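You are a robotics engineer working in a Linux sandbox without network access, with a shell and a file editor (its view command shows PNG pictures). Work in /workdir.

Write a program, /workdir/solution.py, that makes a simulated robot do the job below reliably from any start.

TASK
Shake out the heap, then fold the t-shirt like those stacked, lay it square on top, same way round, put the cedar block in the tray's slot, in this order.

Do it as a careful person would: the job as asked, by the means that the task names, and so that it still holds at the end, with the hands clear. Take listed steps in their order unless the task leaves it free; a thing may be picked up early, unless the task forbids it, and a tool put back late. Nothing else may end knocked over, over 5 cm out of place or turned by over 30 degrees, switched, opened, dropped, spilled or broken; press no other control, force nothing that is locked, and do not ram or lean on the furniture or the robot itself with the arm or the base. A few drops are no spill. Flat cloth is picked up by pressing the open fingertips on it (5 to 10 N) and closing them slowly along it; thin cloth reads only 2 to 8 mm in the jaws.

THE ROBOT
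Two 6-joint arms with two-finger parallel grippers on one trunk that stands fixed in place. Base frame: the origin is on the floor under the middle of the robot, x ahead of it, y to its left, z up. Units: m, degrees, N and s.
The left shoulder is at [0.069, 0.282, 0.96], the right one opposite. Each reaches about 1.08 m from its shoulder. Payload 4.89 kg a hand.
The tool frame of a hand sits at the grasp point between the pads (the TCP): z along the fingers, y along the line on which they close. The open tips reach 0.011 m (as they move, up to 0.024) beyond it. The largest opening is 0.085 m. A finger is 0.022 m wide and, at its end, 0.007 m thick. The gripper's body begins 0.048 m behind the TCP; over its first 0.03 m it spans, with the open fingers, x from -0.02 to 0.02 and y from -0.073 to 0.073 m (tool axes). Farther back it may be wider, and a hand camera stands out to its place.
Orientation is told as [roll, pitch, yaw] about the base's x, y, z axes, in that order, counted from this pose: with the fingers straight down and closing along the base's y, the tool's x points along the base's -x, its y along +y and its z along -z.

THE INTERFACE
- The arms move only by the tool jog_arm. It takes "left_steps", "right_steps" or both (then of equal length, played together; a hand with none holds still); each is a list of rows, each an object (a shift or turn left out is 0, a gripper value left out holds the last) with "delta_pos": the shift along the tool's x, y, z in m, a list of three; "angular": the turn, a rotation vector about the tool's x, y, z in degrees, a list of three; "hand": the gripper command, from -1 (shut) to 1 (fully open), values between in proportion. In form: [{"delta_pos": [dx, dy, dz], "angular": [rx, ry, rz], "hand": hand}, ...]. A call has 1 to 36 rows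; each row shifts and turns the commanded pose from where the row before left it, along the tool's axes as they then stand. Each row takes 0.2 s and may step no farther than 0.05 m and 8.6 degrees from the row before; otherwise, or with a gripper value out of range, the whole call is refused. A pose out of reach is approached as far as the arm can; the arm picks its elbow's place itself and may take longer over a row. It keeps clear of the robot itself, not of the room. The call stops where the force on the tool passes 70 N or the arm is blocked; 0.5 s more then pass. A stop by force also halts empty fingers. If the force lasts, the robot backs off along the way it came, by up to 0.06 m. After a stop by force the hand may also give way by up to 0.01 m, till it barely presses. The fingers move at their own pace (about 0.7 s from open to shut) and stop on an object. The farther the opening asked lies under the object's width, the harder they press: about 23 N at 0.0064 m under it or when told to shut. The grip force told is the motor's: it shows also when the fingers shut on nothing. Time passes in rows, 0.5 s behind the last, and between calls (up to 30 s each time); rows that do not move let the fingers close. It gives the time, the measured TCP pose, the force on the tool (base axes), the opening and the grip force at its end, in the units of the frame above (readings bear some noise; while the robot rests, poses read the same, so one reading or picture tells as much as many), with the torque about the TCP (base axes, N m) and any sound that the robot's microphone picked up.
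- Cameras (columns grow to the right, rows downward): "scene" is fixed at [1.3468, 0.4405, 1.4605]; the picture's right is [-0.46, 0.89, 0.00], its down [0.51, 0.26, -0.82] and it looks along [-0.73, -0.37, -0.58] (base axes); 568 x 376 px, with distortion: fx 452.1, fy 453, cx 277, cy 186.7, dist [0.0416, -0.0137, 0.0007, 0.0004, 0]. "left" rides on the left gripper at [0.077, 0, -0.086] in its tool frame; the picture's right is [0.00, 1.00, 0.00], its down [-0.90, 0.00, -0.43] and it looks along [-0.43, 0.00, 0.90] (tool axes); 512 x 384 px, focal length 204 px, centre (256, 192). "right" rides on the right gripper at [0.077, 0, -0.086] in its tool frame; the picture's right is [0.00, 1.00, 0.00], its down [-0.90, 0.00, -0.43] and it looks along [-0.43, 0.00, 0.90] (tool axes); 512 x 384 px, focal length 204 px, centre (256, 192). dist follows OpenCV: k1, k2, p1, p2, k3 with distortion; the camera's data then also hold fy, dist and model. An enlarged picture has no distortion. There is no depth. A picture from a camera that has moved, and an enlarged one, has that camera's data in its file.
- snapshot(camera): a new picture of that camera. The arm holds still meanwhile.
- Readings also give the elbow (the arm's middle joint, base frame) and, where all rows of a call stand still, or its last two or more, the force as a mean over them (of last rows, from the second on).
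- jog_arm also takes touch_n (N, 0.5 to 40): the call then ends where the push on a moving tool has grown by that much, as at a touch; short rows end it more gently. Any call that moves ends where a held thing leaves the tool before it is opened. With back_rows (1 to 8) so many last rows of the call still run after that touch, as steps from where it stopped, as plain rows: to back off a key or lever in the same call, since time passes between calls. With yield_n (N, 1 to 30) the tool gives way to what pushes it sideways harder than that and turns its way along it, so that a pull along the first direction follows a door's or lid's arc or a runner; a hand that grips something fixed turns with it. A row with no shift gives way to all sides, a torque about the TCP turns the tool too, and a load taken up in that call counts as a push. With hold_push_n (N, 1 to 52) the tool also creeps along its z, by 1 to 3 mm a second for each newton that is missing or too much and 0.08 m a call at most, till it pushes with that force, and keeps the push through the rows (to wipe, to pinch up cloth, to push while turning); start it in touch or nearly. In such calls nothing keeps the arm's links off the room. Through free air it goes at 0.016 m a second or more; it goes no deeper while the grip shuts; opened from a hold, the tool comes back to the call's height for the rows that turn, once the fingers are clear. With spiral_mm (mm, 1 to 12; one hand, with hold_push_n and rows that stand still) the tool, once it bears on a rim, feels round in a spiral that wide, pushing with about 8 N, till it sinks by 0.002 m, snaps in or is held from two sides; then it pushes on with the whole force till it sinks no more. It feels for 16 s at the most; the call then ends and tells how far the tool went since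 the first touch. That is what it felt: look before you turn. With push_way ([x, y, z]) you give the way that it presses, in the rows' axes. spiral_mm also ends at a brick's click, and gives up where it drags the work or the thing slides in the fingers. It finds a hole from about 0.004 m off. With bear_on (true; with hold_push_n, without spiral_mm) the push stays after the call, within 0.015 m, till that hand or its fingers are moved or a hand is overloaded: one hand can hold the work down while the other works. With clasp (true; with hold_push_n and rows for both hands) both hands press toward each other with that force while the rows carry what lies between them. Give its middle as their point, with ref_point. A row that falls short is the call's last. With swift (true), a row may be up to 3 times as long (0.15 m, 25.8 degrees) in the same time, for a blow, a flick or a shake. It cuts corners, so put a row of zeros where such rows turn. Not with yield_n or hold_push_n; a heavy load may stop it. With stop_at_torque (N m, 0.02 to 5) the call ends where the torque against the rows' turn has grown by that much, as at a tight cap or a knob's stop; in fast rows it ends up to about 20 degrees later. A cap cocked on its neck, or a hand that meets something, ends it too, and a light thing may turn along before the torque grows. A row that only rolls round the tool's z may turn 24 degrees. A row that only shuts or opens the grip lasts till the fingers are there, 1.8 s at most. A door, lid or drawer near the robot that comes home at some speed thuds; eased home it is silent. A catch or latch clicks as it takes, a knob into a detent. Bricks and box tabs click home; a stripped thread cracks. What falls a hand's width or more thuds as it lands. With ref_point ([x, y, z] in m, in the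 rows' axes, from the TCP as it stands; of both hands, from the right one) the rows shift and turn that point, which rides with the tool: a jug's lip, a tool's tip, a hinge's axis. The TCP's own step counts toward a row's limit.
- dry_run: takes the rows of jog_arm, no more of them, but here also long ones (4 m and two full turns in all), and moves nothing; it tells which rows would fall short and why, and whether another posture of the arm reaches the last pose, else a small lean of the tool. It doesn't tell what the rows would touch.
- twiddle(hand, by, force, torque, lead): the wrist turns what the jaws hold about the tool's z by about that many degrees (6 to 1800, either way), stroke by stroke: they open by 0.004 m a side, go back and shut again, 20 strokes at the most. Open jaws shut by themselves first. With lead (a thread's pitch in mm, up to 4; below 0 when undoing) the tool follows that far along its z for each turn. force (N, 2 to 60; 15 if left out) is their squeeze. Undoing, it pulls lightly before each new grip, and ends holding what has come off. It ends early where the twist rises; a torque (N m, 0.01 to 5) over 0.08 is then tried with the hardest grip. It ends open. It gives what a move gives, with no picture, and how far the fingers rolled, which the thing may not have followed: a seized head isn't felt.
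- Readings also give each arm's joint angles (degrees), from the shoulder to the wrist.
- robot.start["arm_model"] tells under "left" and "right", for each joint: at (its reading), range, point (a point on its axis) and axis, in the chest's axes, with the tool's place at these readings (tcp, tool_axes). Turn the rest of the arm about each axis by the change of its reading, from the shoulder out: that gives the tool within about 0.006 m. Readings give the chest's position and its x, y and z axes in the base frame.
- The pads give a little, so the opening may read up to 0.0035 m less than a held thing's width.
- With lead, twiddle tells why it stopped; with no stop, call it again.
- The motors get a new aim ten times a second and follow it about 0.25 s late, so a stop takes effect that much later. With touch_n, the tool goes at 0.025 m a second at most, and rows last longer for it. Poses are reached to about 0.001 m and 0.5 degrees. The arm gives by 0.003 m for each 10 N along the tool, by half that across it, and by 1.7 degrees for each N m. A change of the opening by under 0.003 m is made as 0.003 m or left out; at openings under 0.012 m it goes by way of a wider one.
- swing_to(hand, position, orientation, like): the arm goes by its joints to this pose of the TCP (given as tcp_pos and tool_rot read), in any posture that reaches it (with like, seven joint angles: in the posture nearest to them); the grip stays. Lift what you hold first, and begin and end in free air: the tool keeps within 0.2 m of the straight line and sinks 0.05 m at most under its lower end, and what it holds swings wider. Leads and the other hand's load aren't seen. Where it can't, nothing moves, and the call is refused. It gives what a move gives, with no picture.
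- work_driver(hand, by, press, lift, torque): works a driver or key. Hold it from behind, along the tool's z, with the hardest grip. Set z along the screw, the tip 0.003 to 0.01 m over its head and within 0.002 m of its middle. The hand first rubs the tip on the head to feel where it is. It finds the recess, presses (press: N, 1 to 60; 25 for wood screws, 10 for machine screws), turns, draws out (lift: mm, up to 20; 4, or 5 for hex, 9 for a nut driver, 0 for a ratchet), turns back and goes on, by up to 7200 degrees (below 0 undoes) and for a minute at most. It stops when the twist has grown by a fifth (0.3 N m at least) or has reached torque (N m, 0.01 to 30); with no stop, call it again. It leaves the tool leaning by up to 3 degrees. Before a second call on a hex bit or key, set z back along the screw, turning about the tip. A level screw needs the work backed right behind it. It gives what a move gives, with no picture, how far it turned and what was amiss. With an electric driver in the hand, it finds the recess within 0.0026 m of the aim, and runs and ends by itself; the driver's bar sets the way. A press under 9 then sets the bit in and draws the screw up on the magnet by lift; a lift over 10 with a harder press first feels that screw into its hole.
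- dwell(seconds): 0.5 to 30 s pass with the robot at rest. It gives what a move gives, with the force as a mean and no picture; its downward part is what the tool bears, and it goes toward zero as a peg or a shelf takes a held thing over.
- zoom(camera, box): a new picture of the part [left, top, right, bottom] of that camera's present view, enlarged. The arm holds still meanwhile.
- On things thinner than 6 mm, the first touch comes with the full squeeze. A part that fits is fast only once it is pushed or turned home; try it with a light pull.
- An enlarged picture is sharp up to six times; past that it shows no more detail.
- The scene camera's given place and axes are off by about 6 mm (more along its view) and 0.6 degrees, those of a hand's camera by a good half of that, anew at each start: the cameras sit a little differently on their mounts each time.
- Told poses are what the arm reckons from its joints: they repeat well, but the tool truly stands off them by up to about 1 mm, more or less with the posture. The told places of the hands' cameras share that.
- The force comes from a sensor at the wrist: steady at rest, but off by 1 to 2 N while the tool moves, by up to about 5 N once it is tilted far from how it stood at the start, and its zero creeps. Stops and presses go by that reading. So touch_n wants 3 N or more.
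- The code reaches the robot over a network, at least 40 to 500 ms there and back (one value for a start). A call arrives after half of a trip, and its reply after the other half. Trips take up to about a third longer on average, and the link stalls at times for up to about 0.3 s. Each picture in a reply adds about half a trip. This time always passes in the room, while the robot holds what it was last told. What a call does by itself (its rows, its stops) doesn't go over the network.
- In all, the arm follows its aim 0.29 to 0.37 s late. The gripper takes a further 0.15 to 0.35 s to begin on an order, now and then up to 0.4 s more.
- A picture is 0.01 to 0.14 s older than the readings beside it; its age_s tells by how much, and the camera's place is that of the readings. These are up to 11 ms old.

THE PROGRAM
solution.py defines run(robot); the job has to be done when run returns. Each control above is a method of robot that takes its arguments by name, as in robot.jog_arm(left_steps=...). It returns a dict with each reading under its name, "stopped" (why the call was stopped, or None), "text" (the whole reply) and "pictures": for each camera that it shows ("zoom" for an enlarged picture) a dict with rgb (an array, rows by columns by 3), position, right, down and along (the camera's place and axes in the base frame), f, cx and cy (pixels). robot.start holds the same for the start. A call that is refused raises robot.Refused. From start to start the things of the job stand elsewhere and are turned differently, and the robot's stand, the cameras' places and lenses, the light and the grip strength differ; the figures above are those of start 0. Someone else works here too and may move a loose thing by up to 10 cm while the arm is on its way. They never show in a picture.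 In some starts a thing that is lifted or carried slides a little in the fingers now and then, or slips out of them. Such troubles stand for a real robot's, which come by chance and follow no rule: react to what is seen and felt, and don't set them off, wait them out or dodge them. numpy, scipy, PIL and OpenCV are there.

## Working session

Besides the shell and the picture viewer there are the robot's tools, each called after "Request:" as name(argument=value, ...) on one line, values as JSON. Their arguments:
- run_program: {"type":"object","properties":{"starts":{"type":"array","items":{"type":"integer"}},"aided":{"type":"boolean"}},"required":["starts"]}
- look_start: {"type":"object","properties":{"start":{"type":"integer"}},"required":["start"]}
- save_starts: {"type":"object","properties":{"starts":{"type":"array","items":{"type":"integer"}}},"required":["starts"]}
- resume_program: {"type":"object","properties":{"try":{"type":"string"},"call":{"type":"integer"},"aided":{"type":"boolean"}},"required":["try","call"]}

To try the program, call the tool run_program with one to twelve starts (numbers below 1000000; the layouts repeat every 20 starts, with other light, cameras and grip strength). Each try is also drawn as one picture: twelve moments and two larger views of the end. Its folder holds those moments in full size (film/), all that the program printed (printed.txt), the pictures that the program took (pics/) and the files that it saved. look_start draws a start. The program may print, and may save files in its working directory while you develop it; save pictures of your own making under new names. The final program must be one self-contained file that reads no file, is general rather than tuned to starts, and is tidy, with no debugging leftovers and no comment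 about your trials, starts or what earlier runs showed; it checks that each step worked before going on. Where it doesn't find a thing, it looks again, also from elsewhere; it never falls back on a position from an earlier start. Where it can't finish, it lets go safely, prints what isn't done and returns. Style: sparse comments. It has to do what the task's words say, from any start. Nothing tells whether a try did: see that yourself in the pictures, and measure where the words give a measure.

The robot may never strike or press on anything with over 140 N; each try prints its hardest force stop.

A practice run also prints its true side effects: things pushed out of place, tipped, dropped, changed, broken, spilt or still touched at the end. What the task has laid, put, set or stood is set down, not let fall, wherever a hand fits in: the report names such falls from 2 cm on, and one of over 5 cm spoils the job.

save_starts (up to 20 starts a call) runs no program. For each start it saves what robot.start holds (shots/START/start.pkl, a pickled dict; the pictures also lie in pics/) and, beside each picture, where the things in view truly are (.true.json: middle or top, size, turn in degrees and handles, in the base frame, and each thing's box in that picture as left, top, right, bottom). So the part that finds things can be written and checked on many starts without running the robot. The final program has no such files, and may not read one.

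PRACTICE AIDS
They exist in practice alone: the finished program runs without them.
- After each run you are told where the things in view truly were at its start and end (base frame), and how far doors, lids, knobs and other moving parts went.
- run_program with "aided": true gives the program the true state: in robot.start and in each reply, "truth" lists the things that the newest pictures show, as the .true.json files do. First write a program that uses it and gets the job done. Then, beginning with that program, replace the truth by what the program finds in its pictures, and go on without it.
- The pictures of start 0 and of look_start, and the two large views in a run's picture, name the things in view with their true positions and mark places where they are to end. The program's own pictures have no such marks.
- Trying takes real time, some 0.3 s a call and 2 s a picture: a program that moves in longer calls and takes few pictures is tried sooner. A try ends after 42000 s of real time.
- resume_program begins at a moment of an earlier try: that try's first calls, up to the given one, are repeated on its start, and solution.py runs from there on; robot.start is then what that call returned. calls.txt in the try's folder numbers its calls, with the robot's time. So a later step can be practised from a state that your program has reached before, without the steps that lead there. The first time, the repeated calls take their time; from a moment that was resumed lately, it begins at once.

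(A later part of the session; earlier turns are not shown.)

Request:
run_program(starts=[0,1,2,3,4,5,6,7,8,9,10,11], aided=true)

```text
start 0: the program ran to its end; ended at 3 s after 4 calls; force stops 0; side effects: none; picture: runs/004_start0/film.png
truly, at the start (base frame, m): yellow t-shirt middle [0.821, 0.065, 0.887], its own corners (two of the hem, then the upper outer ends) [[0.888, 0.097, 0.854], [0.819, 0.099, 0.852], [0.757, 0.137, 0.855], [0.856, -0.025, 0.855]], the middle of its top edge [0.758, 0.02, 0.859], 18% lying open; cedar block middle [0.726, -0.266, 0.86], turned -108.0 degrees; tray's slot top [0.772, 0.398, 0.858], turned -94.0 degrees; folded green t-shirt middle [0.782, 0.549, 0.909], turned -93.0 degrees; wooden tray middle [0.779, 0.507, 0.859], turned -94.0 degrees; folded white t-shirt middle [0.784, 0.554, 0.888], turned -92.0 degrees; folded blue t-shirt middle [0.778, 0.548, 0.868], turned -95.0 degrees
truly, at the end (base frame, m): yellow t-shirt middle [0.821, 0.065, 0.887], its own corners (two of the hem, then the upper outer ends) [[0.888, 0.097, 0.854], [0.819, 0.099, 0.852], [0.757, 0.137, 0.855], [0.856, -0.025, 0.855]], the middle of its top edge [0.758, 0.02, 0.859], 18% lying open; cedar block middle [0.726, -0.266, 0.86], turned -108.0 degrees; tray's slot top [0.772, 0.398, 0.858], turned -94.0 degrees; folded green t-shirt middle [0.782, 0.549, 0.909], turned -93.0 degrees; folded white t-shirt middle [0.784, 0.554, 0.888], turned -92.0 degrees; folded blue t-shirt middle [0.778, 0.548, 0.868], turned -95.0 degrees; wooden tray middle [0.779, 0.507, 0.859], turned -94.0 degrees; eyelet press ram middle [1.07, -0.23, 0.959], slid to -0.0 (shut 0.0, open 0.022)
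truly, parts that move: eyelet press ram slides from 0 (shut) to 22 (open) mm: -0 at the start, -0 to -0 on the way, -0 at the end; work table second drawer slides from 0 (shut) to 296 (open) mm: 0 at the start, 0 to 0 on the way, 0 at the end; work table third drawer slides from 0 (shut) to 296 (open) mm: 0 at the start, 0 to 0 on the way, 0 at the end
T0 87349.59889316559
#1 jog_arm t=1.8 real=7.1 None []
#2 snapshot t=-1.0 real=2.1 None ['left']
#3 snapshot t=-1.0 real=2.6 None ['right']
#4 zoom t=-1.0 real=2.1 None ['zoom']
 left: p=[0.78, 0.4601, 1.1299] r=[0.0, 5.2, 0.0] F=[-0.7, 0.4, 0.5] gap=0.0852 q=[-13.5, 35.4, 0.0, 43.8, 74.1, 91.2, -13.4]
 right: p=[0.7206, -0.1496, 1.1295] r=[0.0, 0.1, 0.0] F=[-0.5, 0.4, -0.1] gap=0.0852 q=[11.4, 29.9, 0.0, 53.8, 83.5, 90.0, 11.4]

   truth {'name': 'yellow t-shirt', 'centre': [0.821, 0.065, 0.887], 'corners': [[0.765, 0.146, 0.857], [0.751, 0.027, 0.852], [0.889, -0.024, 0.876], [0.887, 0.11, 0.864]], 'top_z': 0.964, 'own_corners': [[0.888, 0.097, 0.854], [0.819, 0.099, 0.852], [0.757, 0.137, 0.855], [0.856, -0.025, 0.855]], 'lies_open': 0.18, 'neck': [0.758, 0.02, 0.859]}
T1 87363.395352602

start 1: the program ran to its end; ended at 3 s after 4 calls; force stops 0; side effects: none; picture: runs/004_start1/film.png
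truly, at the start (base frame, m): yellow t-shirt middle [0.819, 0.076, 0.887], its own corners (two of the hem, then the upper outer ends) [[0.752, 0.043, 0.854], [0.821, 0.041, 0.852], [0.883, 0.003, 0.855], [0.784, 0.165, 0.855]], the middle of its top edge [0.882, 0.12, 0.859], 18% lying open; cedar block middle [0.704, -0.244, 0.86], turned -66.0 degrees; tray's slot top [0.773, 0.376, 0.858], turned -83.0 degrees
truly, at the end (base frame, m): yellow t-shirt middle [0.819, 0.076, 0.887], its own corners (two of the hem, then the upper outer ends) [[0.752, 0.043, 0.854], [0.821, 0.041, 0.852], [0.883, 0.003, 0.855], [0.784, 0.165, 0.855]], the middle of its top edge [0.882, 0.12, 0.859], 18% lying open; cedar block middle [0.704, -0.244, 0.86], turned -66.0 degrees; tray's slot top [0.773, 0.376, 0.858], turned -83.0 degrees; folded green t-shirt middle [0.754, 0.526, 0.909], turned -83.0 degrees; folded white t-shirt middle [0.754, 0.534, 0.888], turned -82.0 degrees; folded blue t-shirt middle [0.75, 0.527, 0.868], turned -84.0 degrees; wooden tray middle [0.759, 0.484, 0.859], turned -83.0 degrees; eyelet press lever middle [1.045, -0.23, 1.149], turned to -0.0 degrees (shut 0.0, open 50.0); eyelet press ram middle [1.07, -0.23, 0.959], slid to -0.0 (shut 0.0, open 0.022)
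truly, parts that move: eyelet press lever turns from 0 (shut) to 50 (open) degrees: -0 at the start, -0 to -0 on the way, -0 at the end; eyelet press ram slides from 0 (shut) to 22 (open) mm: -0 at the start, -0 to -0 on the way, -0 at the end; work table second drawer slides from 0 (shut) to 296 (open) mm: 0 at the start, 0 to 0 on the way, 0 at the end; work table third drawer slides from 0 (shut) to 296 (open) mm: 0 at the start, 0 to 0 on the way, 0 at the end
T0 87289.53308463097
#1 jog_arm t=2.3 real=9.4 None []
#2 snapshot t=-1.0 real=1.5 None ['left']
#3 snapshot t=-1.0 real=1.5 None ['right']
#4 zoom t=-1.0 real=1.3 None ['zoom']
 left: p=[0.7795, 0.4601, 1.1302] r=[0.1, 4.9, -0.1] F=[0.0, 0.4, 0.0] gap=0.0852 q=[-13.5, 35.0, 0.0, 44.5, 74.8, 91.2, -13.5]
 right: p=[0.7189, -0.1499, 1.1308] r=[0.0, 0.0, -0.1] F=[0.1, 0.2, -0.1] gap=0.0852 q=[11.4, 29.6, 0.0, 54.1, 83.7, 90.0, 11.5]

   truth {'name': 'yellow t-shirt', 'centre': [0.819, 0.076, 0.887], 'corners': [[0.751, 0.164, 0.876], [0.753, 0.03, 0.864], [0.875, -0.006, 0.857], [0.889, 0.113, 0.852]], 'top_z': 0.964, 'own_corners': [[0.752, 0.043, 0.854], [0.821, 0.041, 0.852], [0.883, 0.003, 0.855], [0.784, 0.165, 0.855]], 'lies_open': 0.18, 'neck': [0.882, 0.12, 0.859]}
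T1 87303.19353222847

start 2: the program ran to its end; ended at 3 s after 4 calls; force stops 0; side effects: none; picture: runs/004_start2/film.png
truly, at the start (base frame, m): yellow t-shirt middle [0.821, 0.065, 0.887], its own corners (two of the hem, then the upper outer ends) [[0.888, 0.097, 0.854], [0.819, 0.099, 0.852], [0.757, 0.137, 0.855], [0.856, -0.025, 0.855]], the middle of its top edge [0.758, 0.02, 0.859], 18% lying open; cedar block middle [0.709, -0.27, 0.86], turned -120.0 degrees; tray's slot top [0.768, 0.395, 0.858], turned -92.0 degrees
truly, at the end (base frame, m): yellow t-shirt middle [0.821, 0.065, 0.887], its own corners (two of the hem, then the upper outer ends) [[0.888, 0.097, 0.854], [0.819, 0.099, 0.852], [0.757, 0.137, 0.855], [0.856, -0.025, 0.855]], the middle of its top edge [0.758, 0.02, 0.859], 18% lying open; cedar block middle [0.709, -0.27, 0.86], turned -120.0 degrees; tray's slot top [0.768, 0.395, 0.858], turned -92.0 degrees; folded green t-shirt middle [0.774, 0.546, 0.909], turned -92.0 degrees; folded white t-shirt middle [0.776, 0.551, 0.888], turned -91.0 degrees; folded blue t-shirt middle [0.769, 0.545, 0.868], turned -93.0 degrees; wooden tray middle [0.772, 0.504, 0.859], turned -92.0 degrees; eyelet press lever middle [1.045, -0.23, 1.149], turned to -0.0 degrees (shut 0.0, open 50.0); eyelet press ram middle [1.07, -0.23, 0.959], slid to -0.0 (shut 0.0, open 0.022)
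truly, parts that move: eyelet press lever turns from 0 (shut) to 50 (open) degrees: -0 at the start, -0 to -0 on the way, -0 at the end; eyelet press ram slides from 0 (shut) to 22 (open) mm: -0 at the start, -0 to -0 on the way, -0 at the end; work table second drawer slides from 0 (shut) to 296 (open) mm: 0 at the start, 0 to 0 on the way, 0 at the end; work table third drawer slides from 0 (shut) to 296 (open) mm: 0 at the start, 0 to 0 on the way, 0 at the end
T0 87359.91672253609
#1 jog_arm t=2.1 real=7.9 None []
#2 snapshot t=-1.0 real=1.9 None ['left']
#3 snapshot t=-1.0 real=2.3 None ['right']
#4 zoom t=-1.0 real=2.0 None ['zoom']
 left: p=[0.7798, 0.4602, 1.1302] r=[0.1, 5.0, 0.0] F=[-0.1, 0.3, 0.4] gap=0.0851 q=[-13.5, 35.2, 0.0, 44.1, 74.5, 91.3, -13.5]
 right: p=[0.7189, -0.1502, 1.13] r=[0.0, 0.0, 0.0] F=[-0.2, -0.4, 0.4] gap=0.0851 q=[11.4, 29.6, 0.0, 54.3, 83.8, 90.0, 11.4]

   truth {'name': 'yellow t-shirt', 'centre': [0.821, 0.065, 0.887], 'corners': [[0.765, 0.146, 0.857], [0.751, 0.027, 0.852], [0.889, -0.024, 0.876], [0.887, 0.11, 0.864]], 'top_z': 0.964, 'own_corners': [[0.888, 0.097, 0.854], [0.819, 0.099, 0.852], [0.757, 0.137, 0.855], [0.856, -0.025, 0.855]], 'lies_open': 0.18, 'neck': [0.758, 0.02, 0.859]}
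T1 87373.96672725677

start 3: the program ran to its end; ended at 4 s after 4 calls; force stops 0; side effects: none; picture: runs/004_start3/film.png
truly, at the start (base frame, m): yellow t-shirt middle [0.821, 0.065, 0.887], its own corners (two of the hem, then the upper outer ends) [[0.888, 0.097, 0.854], [0.819, 0.099, 0.852], [0.757, 0.137, 0.855], [0.856, -0.025, 0.855]], the middle of its top edge [0.758, 0.02, 0.859], 18% lying open; cedar block middle [0.72, -0.248, 0.86], turned -103.0 degrees; tray's slot top [0.742, 0.384, 0.858], turned -98.0 degrees; folded green t-shirt middle [0.763, 0.534, 0.909], turned -98.0 degrees; wooden tray middle [0.757, 0.492, 0.859], turned -98.0 degrees
truly, at the end (base frame, m): yellow t-shirt middle [0.821, 0.065, 0.887], its own corners (two of the hem, then the upper outer ends) [[0.888, 0.097, 0.854], [0.819, 0.099, 0.852], [0.757, 0.137, 0.855], [0.856, -0.025, 0.855]], the middle of its top edge [0.758, 0.02, 0.859], 18% lying open; cedar block middle [0.72, -0.248, 0.86], turned -103.0 degrees; tray's slot top [0.742, 0.384, 0.858], turned -98.0 degrees; folded green t-shirt middle [0.763, 0.534, 0.909], turned -98.0 degrees; folded white t-shirt middle [0.764, 0.538, 0.888], turned -97.0 degrees; folded blue t-shirt middle [0.758, 0.533, 0.868], turned -99.0 degrees; wooden tray middle [0.757, 0.492, 0.859], turned -98.0 degrees; eyelet press lever middle [1.045, -0.23, 1.149], turned to -0.0 degrees (shut 0.0, open 50.0); eyelet press ram middle [1.07, -0.23, 0.959], slid to -0.0 (shut 0.0, open 0.022)
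truly, parts that move: eyelet press lever turns from 0 (shut) to 50 (open) degrees: -0 at the start, -0 to -0 on the way, -0 at the end; work table second drawer slides from 0 (shut) to 296 (open) mm: 0 at the start, 0 to 0 on the way, 0 at the end; work table third drawer slides from 0 (shut) to 296 (open) mm: 0 at the start, 0 to 0 on the way, 0 at the end; eyelet press ram slides from 0 (shut) to 22 (open) mm: -0 at the start, -0 to -0 on the way, -0 at the end
T0 87287.94526529312
#1 jog_arm t=1.7 real=7.1 None []
#2 snapshot t=-1.0 real=2.7 None ['left']
#3 snapshot t=-1.0 real=3.6 None ['right']
#4 zoom t=-1.0 real=3.6 None ['zoom']
 left: p=[0.779, 0.4599, 1.1308] r=[-0.1, 5.1, 0.0] F=[-0.7, -0.6, -0.3] gap=0.0851 q=[-13.5, 35.1, 0.0, 44.1, 74.3, 91.1, -13.5]
 right: p=[0.7199, -0.15, 1.1298] r=[0.0, 0.1, 0.0] F=[-0.5, -0.1, -0.3] gap=0.0851 q=[11.4, 29.8, 0.0, 53.9, 83.6, 90.0, 11.4]

   truth {'name': 'yellow t-shirt', 'centre': [0.821, 0.065, 0.887], 'corners': [[0.765, 0.146, 0.857], [0.751, 0.027, 0.852], [0.889, -0.024, 0.876], [0.887, 0.11, 0.864]], 'top_z': 0.964, 'own_corners': [[0.888, 0.097, 0.854], [0.819, 0.099, 0.852], [0.757, 0.137, 0.855], [0.856, -0.025, 0.855]], 'lies_open': 0.18, 'neck': [0.758, 0.02, 0.859]}
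T1 87304.88786149025

start 4: the program ran to its end; ended at 3 s after 4 calls; force stops 0; side effects: none; picture: runs/004_start4/film.png
truly, at the start (base frame, m): yellow t-shirt middle [0.821, 0.065, 0.887], its own corners (two of the hem, then the upper outer ends) [[0.888, 0.098, 0.854], [0.819, 0.1, 0.852], [0.756, 0.138, 0.855], [0.856, -0.025, 0.855]], the middle of its top edge [0.758, 0.02, 0.859], 18% lying open; cedar block middle [0.721, -0.262, 0.86], turned -61.0 degrees; tray's slot top [0.752, 0.392, 0.858], turned -92.0 degrees
truly, at the end (base frame, m): yellow t-shirt middle [0.821, 0.065, 0.887], its own corners (two of the hem, then the upper outer ends) [[0.888, 0.098, 0.854], [0.819, 0.1, 0.852], [0.756, 0.138, 0.855], [0.856, -0.025, 0.855]], the middle of its top edge [0.758, 0.02, 0.859], 18% lying open; cedar block middle [0.721, -0.262, 0.86], turned -61.0 degrees; tray's slot top [0.752, 0.392, 0.858], turned -92.0 degrees; folded green t-shirt middle [0.758, 0.543, 0.909], turned -92.0 degrees; folded white t-shirt middle [0.76, 0.548, 0.888], turned -91.0 degrees; folded blue t-shirt middle [0.753, 0.542, 0.868], turned -93.0 degrees; wooden tray middle [0.756, 0.501, 0.859], turned -92.0 degrees; eyelet press lever middle [1.045, -0.23, 1.149], turned to -0.0 degrees (shut 0.0, open 50.0); eyelet press ram middle [1.07, -0.23, 0.959], slid to -0.0 (shut 0.0, open 0.022)
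truly, parts that move: eyelet press lever turns from 0 (shut) to 50 (open) degrees: -0 at the start, -0 to -0 on the way, -0 at the end; eyelet press ram slides from 0 (shut) to 22 (open) mm: -0 at the start, -0 to -0 on the way, -0 at the end; work table second drawer slides from 0 (shut) to 296 (open) mm: 0 at the start, 0 to 0 on the way, 0 at the end; work table third drawer slides from 0 (shut) to 296 (open) mm: 0 at the start, 0 to 0 on the way, 0 at the end
T0 87354.5125772953
#1 jog_arm t=2.4 real=7.8 None []
#2 snapshot t=-1.0 real=1.1 None ['left']
#3 snapshot t=-1.0 real=1.7 None ['right']
#4 zoom t=-1.0 real=0.9 None ['zoom']
 left: p=[0.7796, 0.4587, 1.1305] r=[0.2, 4.9, 0.0] F=[0.4, 0.3, -0.3] gap=0.0851 q=[-13.3, 35.0, 0.0, 44.4, 74.7, 91.3, -13.3]
 right: p=[0.7199, -0.1505, 1.1302] r=[0.0, 0.0, 0.1] F=[0.5, 0.4, 0.6] gap=0.0851 q=[11.4, 29.6, 0.0, 54.1, 83.8, 90.0, 11.3]

   truth {'name': 'yellow t-shirt', 'centre': [0.821, 0.065, 0.887], 'corners': [[0.765, 0.147, 0.857], [0.751, 0.027, 0.852], [0.889, -0.024, 0.876], [0.887, 0.11, 0.864]], 'top_z': 0.964, 'own_corners': [[0.888, 0.098, 0.854], [0.819, 0.1, 0.852], [0.756, 0.138, 0.855], [0.856, -0.025, 0.855]], 'lies_open': 0.18, 'neck': [0.758, 0.02, 0.859]}
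T1 87365.96245837212

start 5: the program ran to its end; ended at 4 s after 4 calls; force stops 0; side effects: none; picture: runs/004_start5/film.png
truly, at the start (base frame, m): yellow t-shirt middle [0.821, 0.065, 0.887], its own corners (two of the hem, then the upper outer ends) [[0.888, 0.097, 0.854], [0.819, 0.099, 0.852], [0.757, 0.137, 0.855], [0.856, -0.025, 0.855]], the middle of its top edge [0.758, 0.02, 0.859], 18% lying open; cedar block middle [0.703, -0.238, 0.86], turned -89.0 degrees; tray's slot top [0.752, 0.385, 0.858], turned -87.0 degrees; folded green t-shirt middle [0.743, 0.536, 0.909], turned -86.0 degrees; folded white t-shirt middle [0.744, 0.544, 0.888], turned -85.0 degrees; wooden tray middle [0.745, 0.494, 0.859], turned -87.0 degrees; folded blue t-shirt middle [0.739, 0.535, 0.868], turned -88.0 degrees
truly, at the end (base frame, m): yellow t-shirt middle [0.821, 0.065, 0.887], its own corners (two of the hem, then the upper outer ends) [[0.888, 0.097, 0.854], [0.819, 0.099, 0.852], [0.757, 0.137, 0.855], [0.856, -0.025, 0.855]], the middle of its top edge [0.758, 0.02, 0.859], 18% lying open; cedar block middle [0.703, -0.238, 0.86], turned -89.0 degrees; tray's slot top [0.752, 0.385, 0.858], turned -87.0 degrees; folded green t-shirt middle [0.743, 0.536, 0.909], turned -86.0 degrees; folded white t-shirt middle [0.744, 0.544, 0.888], turned -85.0 degrees; folded blue t-shirt middle [0.739, 0.535, 0.868], turned -88.0 degrees; wooden tray middle [0.745, 0.494, 0.859], turned -87.0 degrees; eyelet press lever middle [1.045, -0.23, 1.149], turned to -0.0 degrees (shut 0.0, open 50.0); eyelet press ram middle [1.07, -0.23, 0.959], slid to -0.0 (shut 0.0, open 0.022)
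truly, parts that move: eyelet press lever turns from 0 (shut) to 50 (open) degrees: -0 at the start, -0 to -0 on the way, -0 at the end; eyelet press ram slides from 0 (shut) to 22 (open) mm: -0 at the start, -0 to -0 on the way, -0 at the end; work table third drawer slides from 0 (shut) to 296 (open) mm: 0 at the start, 0 to 0 on the way, 0 at the end; work table second drawer slides from 0 (shut) to 296 (open) mm: 0 at the start, 0 to 0 on the way, 0 at the end
T0 87355.5774447918
#1 jog_arm t=2.3 real=8.3 None []
#2 snapshot t=-1.0 real=2.0 None ['left']
#3 snapshot t=-1.0 real=2.4 None ['right']
#4 zoom t=-1.0 real=2.2 None ['zoom']
 left: p=[0.78, 0.4597, 1.1317] r=[0.0, 4.9, -0.1] F=[0.1, 0.2, 0.4] gap=0.0852 q=[-13.5, 35.2, 0.0, 43.9, 74.3, 91.2, -13.6]
 right: p=[0.7207, -0.1501, 1.1296] r=[0.0, 0.0, -0.1] F=[-0.2, -0.3, -0.2] gap=0.0852 q=[11.4, 29.8, 0.0, 53.9, 83.7, 90.0, 11.5]

   truth {'name': 'yellow t-shirt', 'centre': [0.821, 0.065, 0.887], 'corners': [[0.765, 0.146, 0.857], [0.751, 0.027, 0.852], [0.889, -0.024, 0.876], [0.887, 0.11, 0.864]], 'top_z': 0.964, 'own_corners': [[0.888, 0.097, 0.854], [0.819, 0.099, 0.852], [0.757, 0.137, 0.855], [0.856, -0.025, 0.855]], 'lies_open': 0.18, 'neck': [0.758, 0.02, 0.859]}
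T1 87370.49593758583

start 6: the program ran to its end; ended at 3 s after 4 calls; force stops 0; side effects: none; picture: runs/004_start6/film.png
truly, at the start (base frame, m): yellow t-shirt middle [0.821, 0.065, 0.887], its own corners (two of the hem, then the upper outer ends) [[0.888, 0.097, 0.854], [0.819, 0.099, 0.852], [0.757, 0.137, 0.855], [0.856, -0.025, 0.855]], the middle of its top edge [0.758, 0.02, 0.859], 18% lying open; cedar block middle [0.737, -0.242, 0.86], turned -62.0 degrees; tray's slot top [0.793, 0.362, 0.858], turned -80.0 degrees
truly, at the end (base frame, m): yellow t-shirt middle [0.821, 0.065, 0.887], its own corners (two of the hem, then the upper outer ends) [[0.888, 0.097, 0.854], [0.819, 0.099, 0.852], [0.757, 0.137, 0.855], [0.856, -0.025, 0.855]], the middle of its top edge [0.758, 0.02, 0.859], 18% lying open; cedar block middle [0.737, -0.242, 0.86], turned -62.0 degrees; tray's slot top [0.793, 0.362, 0.858], turned -80.0 degrees; folded green t-shirt middle [0.767, 0.511, 0.909], turned -80.0 degrees; folded white t-shirt middle [0.767, 0.52, 0.888], turned -79.0 degrees; folded blue t-shirt middle [0.762, 0.512, 0.868], turned -81.0 degrees; wooden tray middle [0.774, 0.47, 0.859], turned -80.0 degrees; eyelet press lever middle [1.045, -0.23, 1.149], turned to -0.0 degrees (shut 0.0, open 50.0); eyelet press ram middle [1.07, -0.23, 0.959], slid to -0.0 (shut 0.0, open 0.022)
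truly, parts that move: eyelet press lever turns from 0 (shut) to 50 (open) degrees: -0 at the start, -0 to -0 on the way, -0 at the end; eyelet press ram slides from 0 (shut) to 22 (open) mm: -0 at the start, -0 to -0 on the way, -0 at the end; work table second drawer slides from 0 (shut) to 296 (open) mm: 0 at the start, 0 to 0 on the way, 0 at the end; work table third drawer slides from 0 (shut) to 296 (open) mm: 0 at the start, 0 to 0 on the way, 0 at the end
T0 87284.51068258286
#1 jog_arm t=2.5 real=9.7 None []
#2 snapshot t=-1.0 real=2.1 None ['left']
#3 snapshot t=-1.0 real=1.6 None ['right']
#4 zoom t=-1.0 real=1.6 None ['zoom']
 left: p=[0.7793, 0.4582, 1.1309] r=[-0.1, 4.8, -0.1] F=[-0.7, -0.2, 0.3] gap=0.0851 q=[-13.4, 34.8, 0.0, 44.6, 74.9, 91.1, -13.5]
 right: p=[0.7189, -0.1512, 1.1301] r=[-0.1, 0.0, 0.1] F=[-0.9, 0.2, -0.7] gap=0.0851 q=[11.4, 29.5, 0.0, 54.3, 83.8, 90.1, 11.3]

   truth {'name': 'yellow t-shirt', 'centre': [0.821, 0.065, 0.887], 'corners': [[0.765, 0.146, 0.857], [0.751, 0.027, 0.852], [0.889, -0.024, 0.876], [0.887, 0.11, 0.864]], 'top_z': 0.964, 'own_corners': [[0.888, 0.097, 0.854], [0.819, 0.099, 0.852], [0.757, 0.137, 0.855], [0.856, -0.025, 0.855]], 'lies_open': 0.18, 'neck': [0.758, 0.02, 0.859]}
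T1 87299.53065538406

start 7: the program ran to its end; ended at 3 s after 4 calls; force stops 0; side effects: none; picture: runs/004_start7/film.png
truly, at the start (base frame, m): yellow t-shirt middle [0.819, 0.076, 0.887], its own corners (two of the hem, then the upper outer ends) [[0.752, 0.043, 0.854], [0.821, 0.041, 0.852], [0.883, 0.003, 0.855], [0.784, 0.165, 0.855]], the middle of its top edge [0.882, 0.12, 0.859], 18% lying open; cedar block middle [0.713, -0.248, 0.86], turned -107.0 degrees; tray's slot top [0.767, 0.395, 0.858], turned -92.0 degrees
truly, at the end (base frame, m): yellow t-shirt middle [0.819, 0.076, 0.887], its own corners (two of the hem, then the upper outer ends) [[0.752, 0.043, 0.854], [0.821, 0.041, 0.852], [0.883, 0.003, 0.855], [0.784, 0.165, 0.855]], the middle of its top edge [0.882, 0.12, 0.859], 18% lying open; cedar block middle [0.713, -0.248, 0.86], turned -107.0 degrees; tray's slot top [0.767, 0.395, 0.858], turned -92.0 degrees; folded green t-shirt middle [0.773, 0.546, 0.909], turned -92.0 degrees; folded white t-shirt middle [0.774, 0.551, 0.888], turned -91.0 degrees; folded blue t-shirt middle [0.768, 0.545, 0.868], turned -93.0 degrees; wooden tray middle [0.771, 0.504, 0.859], turned -92.0 degrees; eyelet press lever middle [1.045, -0.23, 1.149], turned to -0.0 degrees (shut 0.0, open 50.0); eyelet press ram middle [1.07, -0.23, 0.959], slid to -0.0 (shut 0.0, open 0.022)
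truly, parts that move: eyelet press lever turns from 0 (shut) to 50 (open) degrees: -0 at the start, -0 to -0 on the way, -0 at the end; eyelet press ram slides from 0 (shut) to 22 (open) mm: -0 at the start, -0 to -0 on the way, -0 at the end; work table second drawer slides from 0 (shut) to 296 (open) mm: 0 at the start, 0 to 0 on the way, 0 at the end; work table third drawer slides from 0 (shut) to 296 (open) mm: 0 at the start, 0 to 0 on the way, 0 at the end
T0 87360.65614008904
#1 jog_arm t=2.4 real=8.0 None []
#2 snapshot t=-1.0 real=1.2 None ['left']
#3 snapshot t=-1.0 real=1.5 None ['right']
#4 zoom t=-1.0 real=1.2 None ['zoom']
 left: p=[0.78, 0.46, 1.1296] r=[0.2, 5.0, -0.2] F=[0.0, 0.2, -0.3] gap=0.0851 q=[-13.4, 35.1, 0.0, 44.3, 74.6, 91.3, -13.6]
 right: p=[0.7192, -0.1505, 1.1317] r=[0.0, 0.0, 0.1] F=[0.4, 0.3, 0.2] gap=0.0851 q=[11.4, 29.6, 0.0, 53.9, 83.5, 90.0, 11.3]

   truth {'name': 'yellow t-shirt', 'centre': [0.819, 0.076, 0.887], 'corners': [[0.751, 0.164, 0.876], [0.753, 0.03, 0.864], [0.875, -0.006, 0.857], [0.889, 0.113, 0.852]], 'top_z': 0.964, 'own_corners': [[0.752, 0.043, 0.854], [0.821, 0.041, 0.852], [0.883, 0.003, 0.855], [0.784, 0.165, 0.855]], 'lies_open': 0.18, 'neck': [0.882, 0.12, 0.859]}
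T1 87372.50032830238

start 8: the program ran to its end; ended at 3 s after 4 calls; force stops 0; side effects: none; picture: runs/004_start8/film.png
truly, at the start (base frame, m): yellow t-shirt middle [0.819, 0.076, 0.887], its own corners (two of the hem, then the upper outer ends) [[0.752, 0.043, 0.854], [0.821, 0.041, 0.852], [0.883, 0.003, 0.855], [0.784, 0.165, 0.855]], the middle of its top edge [0.882, 0.12, 0.859], 18% lying open; cedar block middle [0.71, -0.234, 0.86], turned -75.0 degrees; tray's slot top [0.758, 0.366, 0.858], turned -96.0 degrees; folded green t-shirt middle [0.775, 0.516, 0.909], turned -96.0 degrees
truly, at the end (base frame, m): yellow t-shirt middle [0.819, 0.076, 0.887], its own corners (two of the hem, then the upper outer ends) [[0.752, 0.043, 0.854], [0.821, 0.041, 0.852], [0.883, 0.003, 0.855], [0.784, 0.165, 0.855]], the middle of its top edge [0.882, 0.12, 0.859], 18% lying open; cedar block middle [0.71, -0.234, 0.86], turned -75.0 degrees; tray's slot top [0.758, 0.366, 0.858], turned -96.0 degrees; folded green t-shirt middle [0.775, 0.516, 0.909], turned -96.0 degrees; folded white t-shirt middle [0.776, 0.52, 0.888], turned -95.0 degrees; folded blue t-shirt middle [0.77, 0.515, 0.868], turned -98.0 degrees; wooden tray middle [0.77, 0.474, 0.859], turned -96.0 degrees; eyelet press lever middle [1.045, -0.23, 1.149], turned to -0.0 degrees (shut 0.0, open 50.0); eyelet press ram middle [1.07, -0.23, 0.959], slid to -0.0 (shut 0.0, open 0.022)
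truly, parts that move: eyelet press lever turns from 0 (shut) to 50 (open) degrees: -0 at the start, -0 to -0 on the way, -0 at the end; work table second drawer slides from 0 (shut) to 296 (open) mm: 0 at the start, 0 to 0 on the way, 0 at the end; work table third drawer slides from 0 (shut) to 296 (open) mm: 0 at the start, 0 to 0 on the way, 0 at the end; eyelet press ram slides from 0 (shut) to 22 (open) mm: -0 at the start, -0 to -0 on the way, -0 at the end
T0 87286.84697628021
#1 jog_arm t=2.5 real=8.8 None []
#2 snapshot t=-1.0 real=1.8 None ['left']
#3 snapshot t=-1.0 real=2.2 None ['right']
#4 zoom t=-1.0 real=2.1 None ['zoom']
 left: p=[0.78, 0.4598, 1.1293] r=[-0.1, 5.0, 0.0] F=[1.3, 0.8, -1.3] gap=0.0852 q=[-13.5, 35.2, 0.0, 44.3, 74.7, 91.1, -13.5]
 right: p=[0.7191, -0.15, 1.1313] r=[0.0, 0.0, 0.0] F=[0.3, -0.1, 0.2] gap=0.0852 q=[11.4, 29.6, 0.0, 54.0, 83.6, 90.0, 11.4]

   truth {'name': 'yellow t-shirt', 'centre': [0.819, 0.076, 0.887], 'corners': [[0.751, 0.164, 0.876], [0.753, 0.03, 0.864], [0.875, -0.006, 0.857], [0.889, 0.113, 0.852]], 'top_z': 0.964, 'own_corners': [[0.752, 0.043, 0.854], [0.821, 0.041, 0.852], [0.883, 0.003, 0.855], [0.784, 0.165, 0.855]], 'lies_open': 0.18, 'neck': [0.882, 0.12, 0.859]}
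T1 87301.82037067413

start 9: the program ran to its end; ended at 4 s after 4 calls; force stops 0; side effects: none; picture: runs/004_start9/film.png
truly, at the start (base frame, m): yellow t-shirt middle [0.821, 0.065, 0.887], its own corners (two of the hem, then the upper outer ends) [[0.888, 0.097, 0.854], [0.819, 0.099, 0.852], [0.757, 0.137, 0.855], [0.856, -0.025, 0.855]], the middle of its top edge [0.758, 0.02, 0.859], 18% lying open; cedar block middle [0.706, -0.246, 0.86], turned -94.0 degrees; tray's slot top [0.78, 0.398, 0.858], turned -91.0 degrees
truly, at the end (base frame, m): yellow t-shirt middle [0.821, 0.065, 0.887], its own corners (two of the hem, then the upper outer ends) [[0.888, 0.097, 0.854], [0.819, 0.099, 0.852], [0.757, 0.137, 0.855], [0.856, -0.025, 0.855]], the middle of its top edge [0.758, 0.02, 0.859], 18% lying open; cedar block middle [0.706, -0.246, 0.86], turned -94.0 degrees; tray's slot top [0.78, 0.398, 0.858], turned -91.0 degrees; folded green t-shirt middle [0.782, 0.549, 0.909], turned -90.0 degrees; folded white t-shirt middle [0.783, 0.554, 0.888], turned -89.0 degrees; folded blue t-shirt middle [0.778, 0.548, 0.868], turned -92.0 degrees; wooden tray middle [0.781, 0.507, 0.859], turned -91.0 degrees; eyelet press lever middle [1.045, -0.23, 1.149], turned to -0.0 degrees (shut 0.0, open 50.0); eyelet press ram middle [1.07, -0.23, 0.959], slid to -0.0 (shut 0.0, open 0.022)
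truly, parts that move: eyelet press lever turns from 0 (shut) to 50 (open) degrees: -0 at the start, -0 to -0 on the way, -0 at the end; eyelet press ram slides from 0 (shut) to 22 (open) mm: -0 at the start, -0 to -0 on the way, -0 at the end; work table second drawer slides from 0 (shut) to 296 (open) mm: 0 at the start, 0 to 0 on the way, 0 at the end; work table third drawer slides from 0 (shut) to 296 (open) mm: 0 at the start, 0 to 0 on the way, 0 at the end
T0 87353.34115171432
#1 jog_arm t=2.5 real=8.8 None []
#2 snapshot t=-1.0 real=2.0 None ['left']
#3 snapshot t=-1.0 real=2.6 None ['right']
#4 zoom t=-1.0 real=2.5 None ['zoom']
 left: p=[0.7796, 0.4598, 1.1297] r=[0.0, 5.0, 0.0] F=[0.1, 0.0, 0.3] gap=0.085 q=[-13.5, 35.1, 0.0, 44.3, 74.6, 91.2, -13.4]
 right: p=[0.7194, -0.1502, 1.1302] r=[0.1, -0.1, 0.0] F=[-0.5, 0.1, 0.6] gap=0.085 q=[11.4, 29.6, 0.0, 54.2, 83.8, 90.0, 11.4]

   truth {'name': 'yellow t-shirt', 'centre': [0.821, 0.065, 0.887], 'corners': [[0.765, 0.146, 0.857], [0.751, 0.027, 0.852], [0.889, -0.024, 0.876], [0.887, 0.11, 0.864]], 'top_z': 0.964, 'own_corners': [[0.888, 0.097, 0.854], [0.819, 0.099, 0.852], [0.757, 0.137, 0.855], [0.856, -0.025, 0.855]], 'lies_open': 0.18, 'neck': [0.758, 0.02, 0.859]}
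T1 87369.22502970695

start 10: the program ran to its end; ended at 5 s after 4 calls; force stops 0; side effects: none; picture: runs/004_start10/film.png
truly, at the start (base frame, m): yellow t-shirt middle [0.819, 0.076, 0.887], its own corners (two of the hem, then the upper outer ends) [[0.752, 0.043, 0.854], [0.821, 0.041, 0.852], [0.883, 0.003, 0.855], [0.784, 0.165, 0.855]], the middle of its top edge [0.882, 0.12, 0.859], 18% lying open; cedar block middle [0.734, -0.266, 0.86], turned -91.0 degrees; tray's slot top [0.74, 0.387, 0.858], turned -94.0 degrees; wooden tray middle [0.747, 0.496, 0.859], turned -94.0 degrees; folded green t-shirt middle [0.751, 0.538, 0.909], turned -94.0 degrees; folded white t-shirt middle [0.752, 0.543, 0.888], turned -93.0 degrees; folded blue t-shirt middle [0.746, 0.537, 0.868], turned -95.0 degrees
truly, at the end (base frame, m): yellow t-shirt middle [0.819, 0.076, 0.887], its own corners (two of the hem, then the upper outer ends) [[0.752, 0.043, 0.854], [0.821, 0.041, 0.852], [0.883, 0.003, 0.855], [0.784, 0.165, 0.855]], the middle of its top edge [0.882, 0.12, 0.859], 18% lying open; cedar block middle [0.734, -0.266, 0.86], turned -91.0 degrees; tray's slot top [0.74, 0.387, 0.858], turned -94.0 degrees; folded green t-shirt middle [0.751, 0.538, 0.909], turned -94.0 degrees; folded white t-shirt middle [0.752, 0.543, 0.888], turned -93.0 degrees; folded blue t-shirt middle [0.746, 0.537, 0.868], turned -95.0 degrees; wooden tray middle [0.747, 0.496, 0.859], turned -94.0 degrees; eyelet press lever middle [1.045, -0.23, 1.149], turned to -0.0 degrees (shut 0.0, open 50.0); eyelet press ram middle [1.07, -0.23, 0.959], slid to -0.0 (shut 0.0, open 0.022)
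truly, parts that move: eyelet press lever turns from 0 (shut) to 50 (open) degrees: -0 at the start, -0 to -0 on the way, -0 at the end; eyelet press ram slides from 0 (shut) to 22 (open) mm: -0 at the start, -0 to -0 on the way, -0 at the end; work table second drawer slides from 0 (shut) to 296 (open) mm: 0 at the start, 0 to 0 on the way, 0 at the end; work table third drawer slides from 0 (shut) to 296 (open) mm: 0 at the start, 0 to 0 on the way, 0 at the end
T0 87287.06204938889
#1 jog_arm t=2.5 real=10.6 None []
#2 snapshot t=-1.0 real=3.0 None ['left']
#3 snapshot t=-1.0 real=3.9 None ['right']
#4 zoom t=-1.0 real=3.6 None ['zoom']
 left: p=[0.78, 0.46, 1.1294] r=[-0.1, 4.9, 0.0] F=[0.3, 0.6, 0.3] gap=0.0851 q=[-13.5, 35.1, 0.0, 44.5, 74.8, 91.1, -13.5]
 right: p=[0.719, -0.1511, 1.1309] r=[0.0, -0.1, 0.0] F=[0.2, 1.4, -0.2] gap=0.0851 q=[11.4, 29.4, 0.0, 54.3, 83.8, 90.0, 11.4]

   truth {'name': 'yellow t-shirt', 'centre': [0.819, 0.076, 0.887], 'corners': [[0.751, 0.164, 0.876], [0.753, 0.03, 0.864], [0.875, -0.006, 0.857], [0.889, 0.113, 0.852]], 'top_z': 0.964, 'own_corners': [[0.752, 0.043, 0.854], [0.821, 0.041, 0.852], [0.883, 0.003, 0.855], [0.784, 0.165, 0.855]], 'lies_open': 0.18, 'neck': [0.882, 0.12, 0.859]}
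T1 87308.24079370499

start 11: the program ran to its end; ended at 3 s after 4 calls; force stops 0; side effects: none; picture: runs/004_start11/film.png
truly, at the start (base frame, m): yellow t-shirt middle [0.821, 0.065, 0.887], its own corners (two of the hem, then the upper outer ends) [[0.888, 0.097, 0.854], [0.819, 0.099, 0.852], [0.757, 0.137, 0.855], [0.856, -0.025, 0.855]], the middle of its top edge [0.758, 0.02, 0.859], 18% lying open; cedar block middle [0.715, -0.269, 0.86], turned -93.0 degrees; tray's slot top [0.767, 0.356, 0.858], turned -87.0 degrees; folded green t-shirt middle [0.759, 0.507, 0.909], turned -87.0 degrees
truly, at the end (base frame, m): yellow t-shirt middle [0.821, 0.065, 0.887], its own corners (two of the hem, then the upper outer ends) [[0.888, 0.097, 0.854], [0.819, 0.099, 0.852], [0.757, 0.137, 0.855], [0.856, -0.025, 0.855]], the middle of its top edge [0.758, 0.02, 0.859], 18% lying open; cedar block middle [0.715, -0.269, 0.86], turned -93.0 degrees; tray's slot top [0.767, 0.356, 0.858], turned -87.0 degrees; folded green t-shirt middle [0.759, 0.507, 0.909], turned -87.0 degrees; folded white t-shirt middle [0.76, 0.514, 0.888], turned -86.0 degrees; folded blue t-shirt middle [0.755, 0.506, 0.868], turned -88.0 degrees; wooden tray middle [0.761, 0.465, 0.859], turned -87.0 degrees; eyelet press lever middle [1.045, -0.23, 1.149], turned to -0.0 degrees (shut 0.0, open 50.0); eyelet press ram middle [1.07, -0.23, 0.959], slid to -0.0 (shut 0.0, open 0.022)
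truly, parts that move: eyelet press lever turns from 0 (shut) to 50 (open) degrees: -0 at the start, -0 to -0 on the way, -0 at the end; eyelet press ram slides from 0 (shut) to 22 (open) mm: -0 at the start, -0 to -0 on the way, -0 at the end; work table second drawer slides from 0 (shut) to 296 (open) mm: 0 at the start, 0 to 0 on the way, 0 at the end; work table third drawer slides from 0 (shut) to 296 (open) mm: 0 at the start, 0 to 0 on the way, 0 at the end
T0 87289.15691232681
#1 jog_arm t=2.4 real=8.8 None []
#2 snapshot t=-1.0 real=1.7 None ['left']
#3 snapshot t=-1.0 real=1.7 None ['right']
#4 zoom t=-1.0 real=1.6 None ['zoom']
 left: p=[0.779, 0.4583, 1.1309] r=[-0.2, 4.9, -0.1] F=[-0.7, 0.5, -0.1] gap=0.0853 q=[-13.4, 35.0, 0.0, 44.4, 74.6, 91.0, -13.5]
 right: p=[0.7194, -0.1507, 1.131] r=[0.0, 0.0, -0.2] F=[0.1, -0.2, -0.3] gap=0.0853 q=[11.3, 29.6, 0.0, 54.1, 83.6, 90.0, 11.5]

   truth {'name': 'yellow t-shirt', 'centre': [0.821, 0.065, 0.887], 'corners': [[0.765, 0.146, 0.857], [0.751, 0.027, 0.852], [0.889, -0.024, 0.876], [0.887, 0.11, 0.864]], 'top_z': 0.964, 'own_corners': [[0.888, 0.097, 0.854], [0.819, 0.099, 0.852], [0.757, 0.137, 0.855], [0.856, -0.025, 0.855]], 'lies_open': 0.18, 'neck': [0.758, 0.02, 0.859]}
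T1 87302.93100619316
```

```bash
cd /workdir; for d in runs/0*; do [ -f $d/printed.txt ] && echo $d $(grep -h '^T[01]\|^#1 ' $d/printed.txt); done
```

```text
runs/003_start0 #1 jog_arm t=3.1 real=14.0 None []
runs/004_start0 T0 87349.59889316559 #1 jog_arm t=1.8 real=7.1 None [] T1 87363.395352602
runs/004_start1 T0 87289.53308463097 #1 jog_arm t=2.3 real=9.4 None [] T1 87303.19353222847
runs/004_start10 T0 87287.06204938889 #1 jog_arm t=2.5 real=10.6 None [] T1 87308.24079370499
runs/004_start11 T0 87289.15691232681 #1 jog_arm t=2.4 real=8.8 None [] T1 87302.93100619316
runs/004_start2 T0 87359.91672253609 #1 jog_arm t=2.1 real=7.9 None [] T1 87373.96672725677
runs/004_start3 T0 87287.94526529312 #1 jog_arm t=1.7 real=7.1 None [] T1 87304.88786149025
runs/004_start4 T0 87354.5125772953 #1 jog_arm t=2.4 real=7.8 None [] T1 87365.96245837212
runs/004_start5 T0 87355.5774447918 #1 jog_arm t=2.3 real=8.3 None [] T1 87370.49593758583
runs/004_start6 T0 87284.51068258286 #1 jog_arm t=2.5 real=9.7 None [] T1 87299.53065538406
runs/004_start7 T0 87360.65614008904 #1 jog_arm t=2.4 real=8.0 None [] T1 87372.50032830238
runs/004_start8 T0 87286.84697628021 #1 jog_arm t=2.5 real=8.8 None [] T1 87301.82037067413
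runs/004_start9 T0 87353.34115171432 #1 jog_arm t=2.5 real=8.8 None [] T1 87369.22502970695
```

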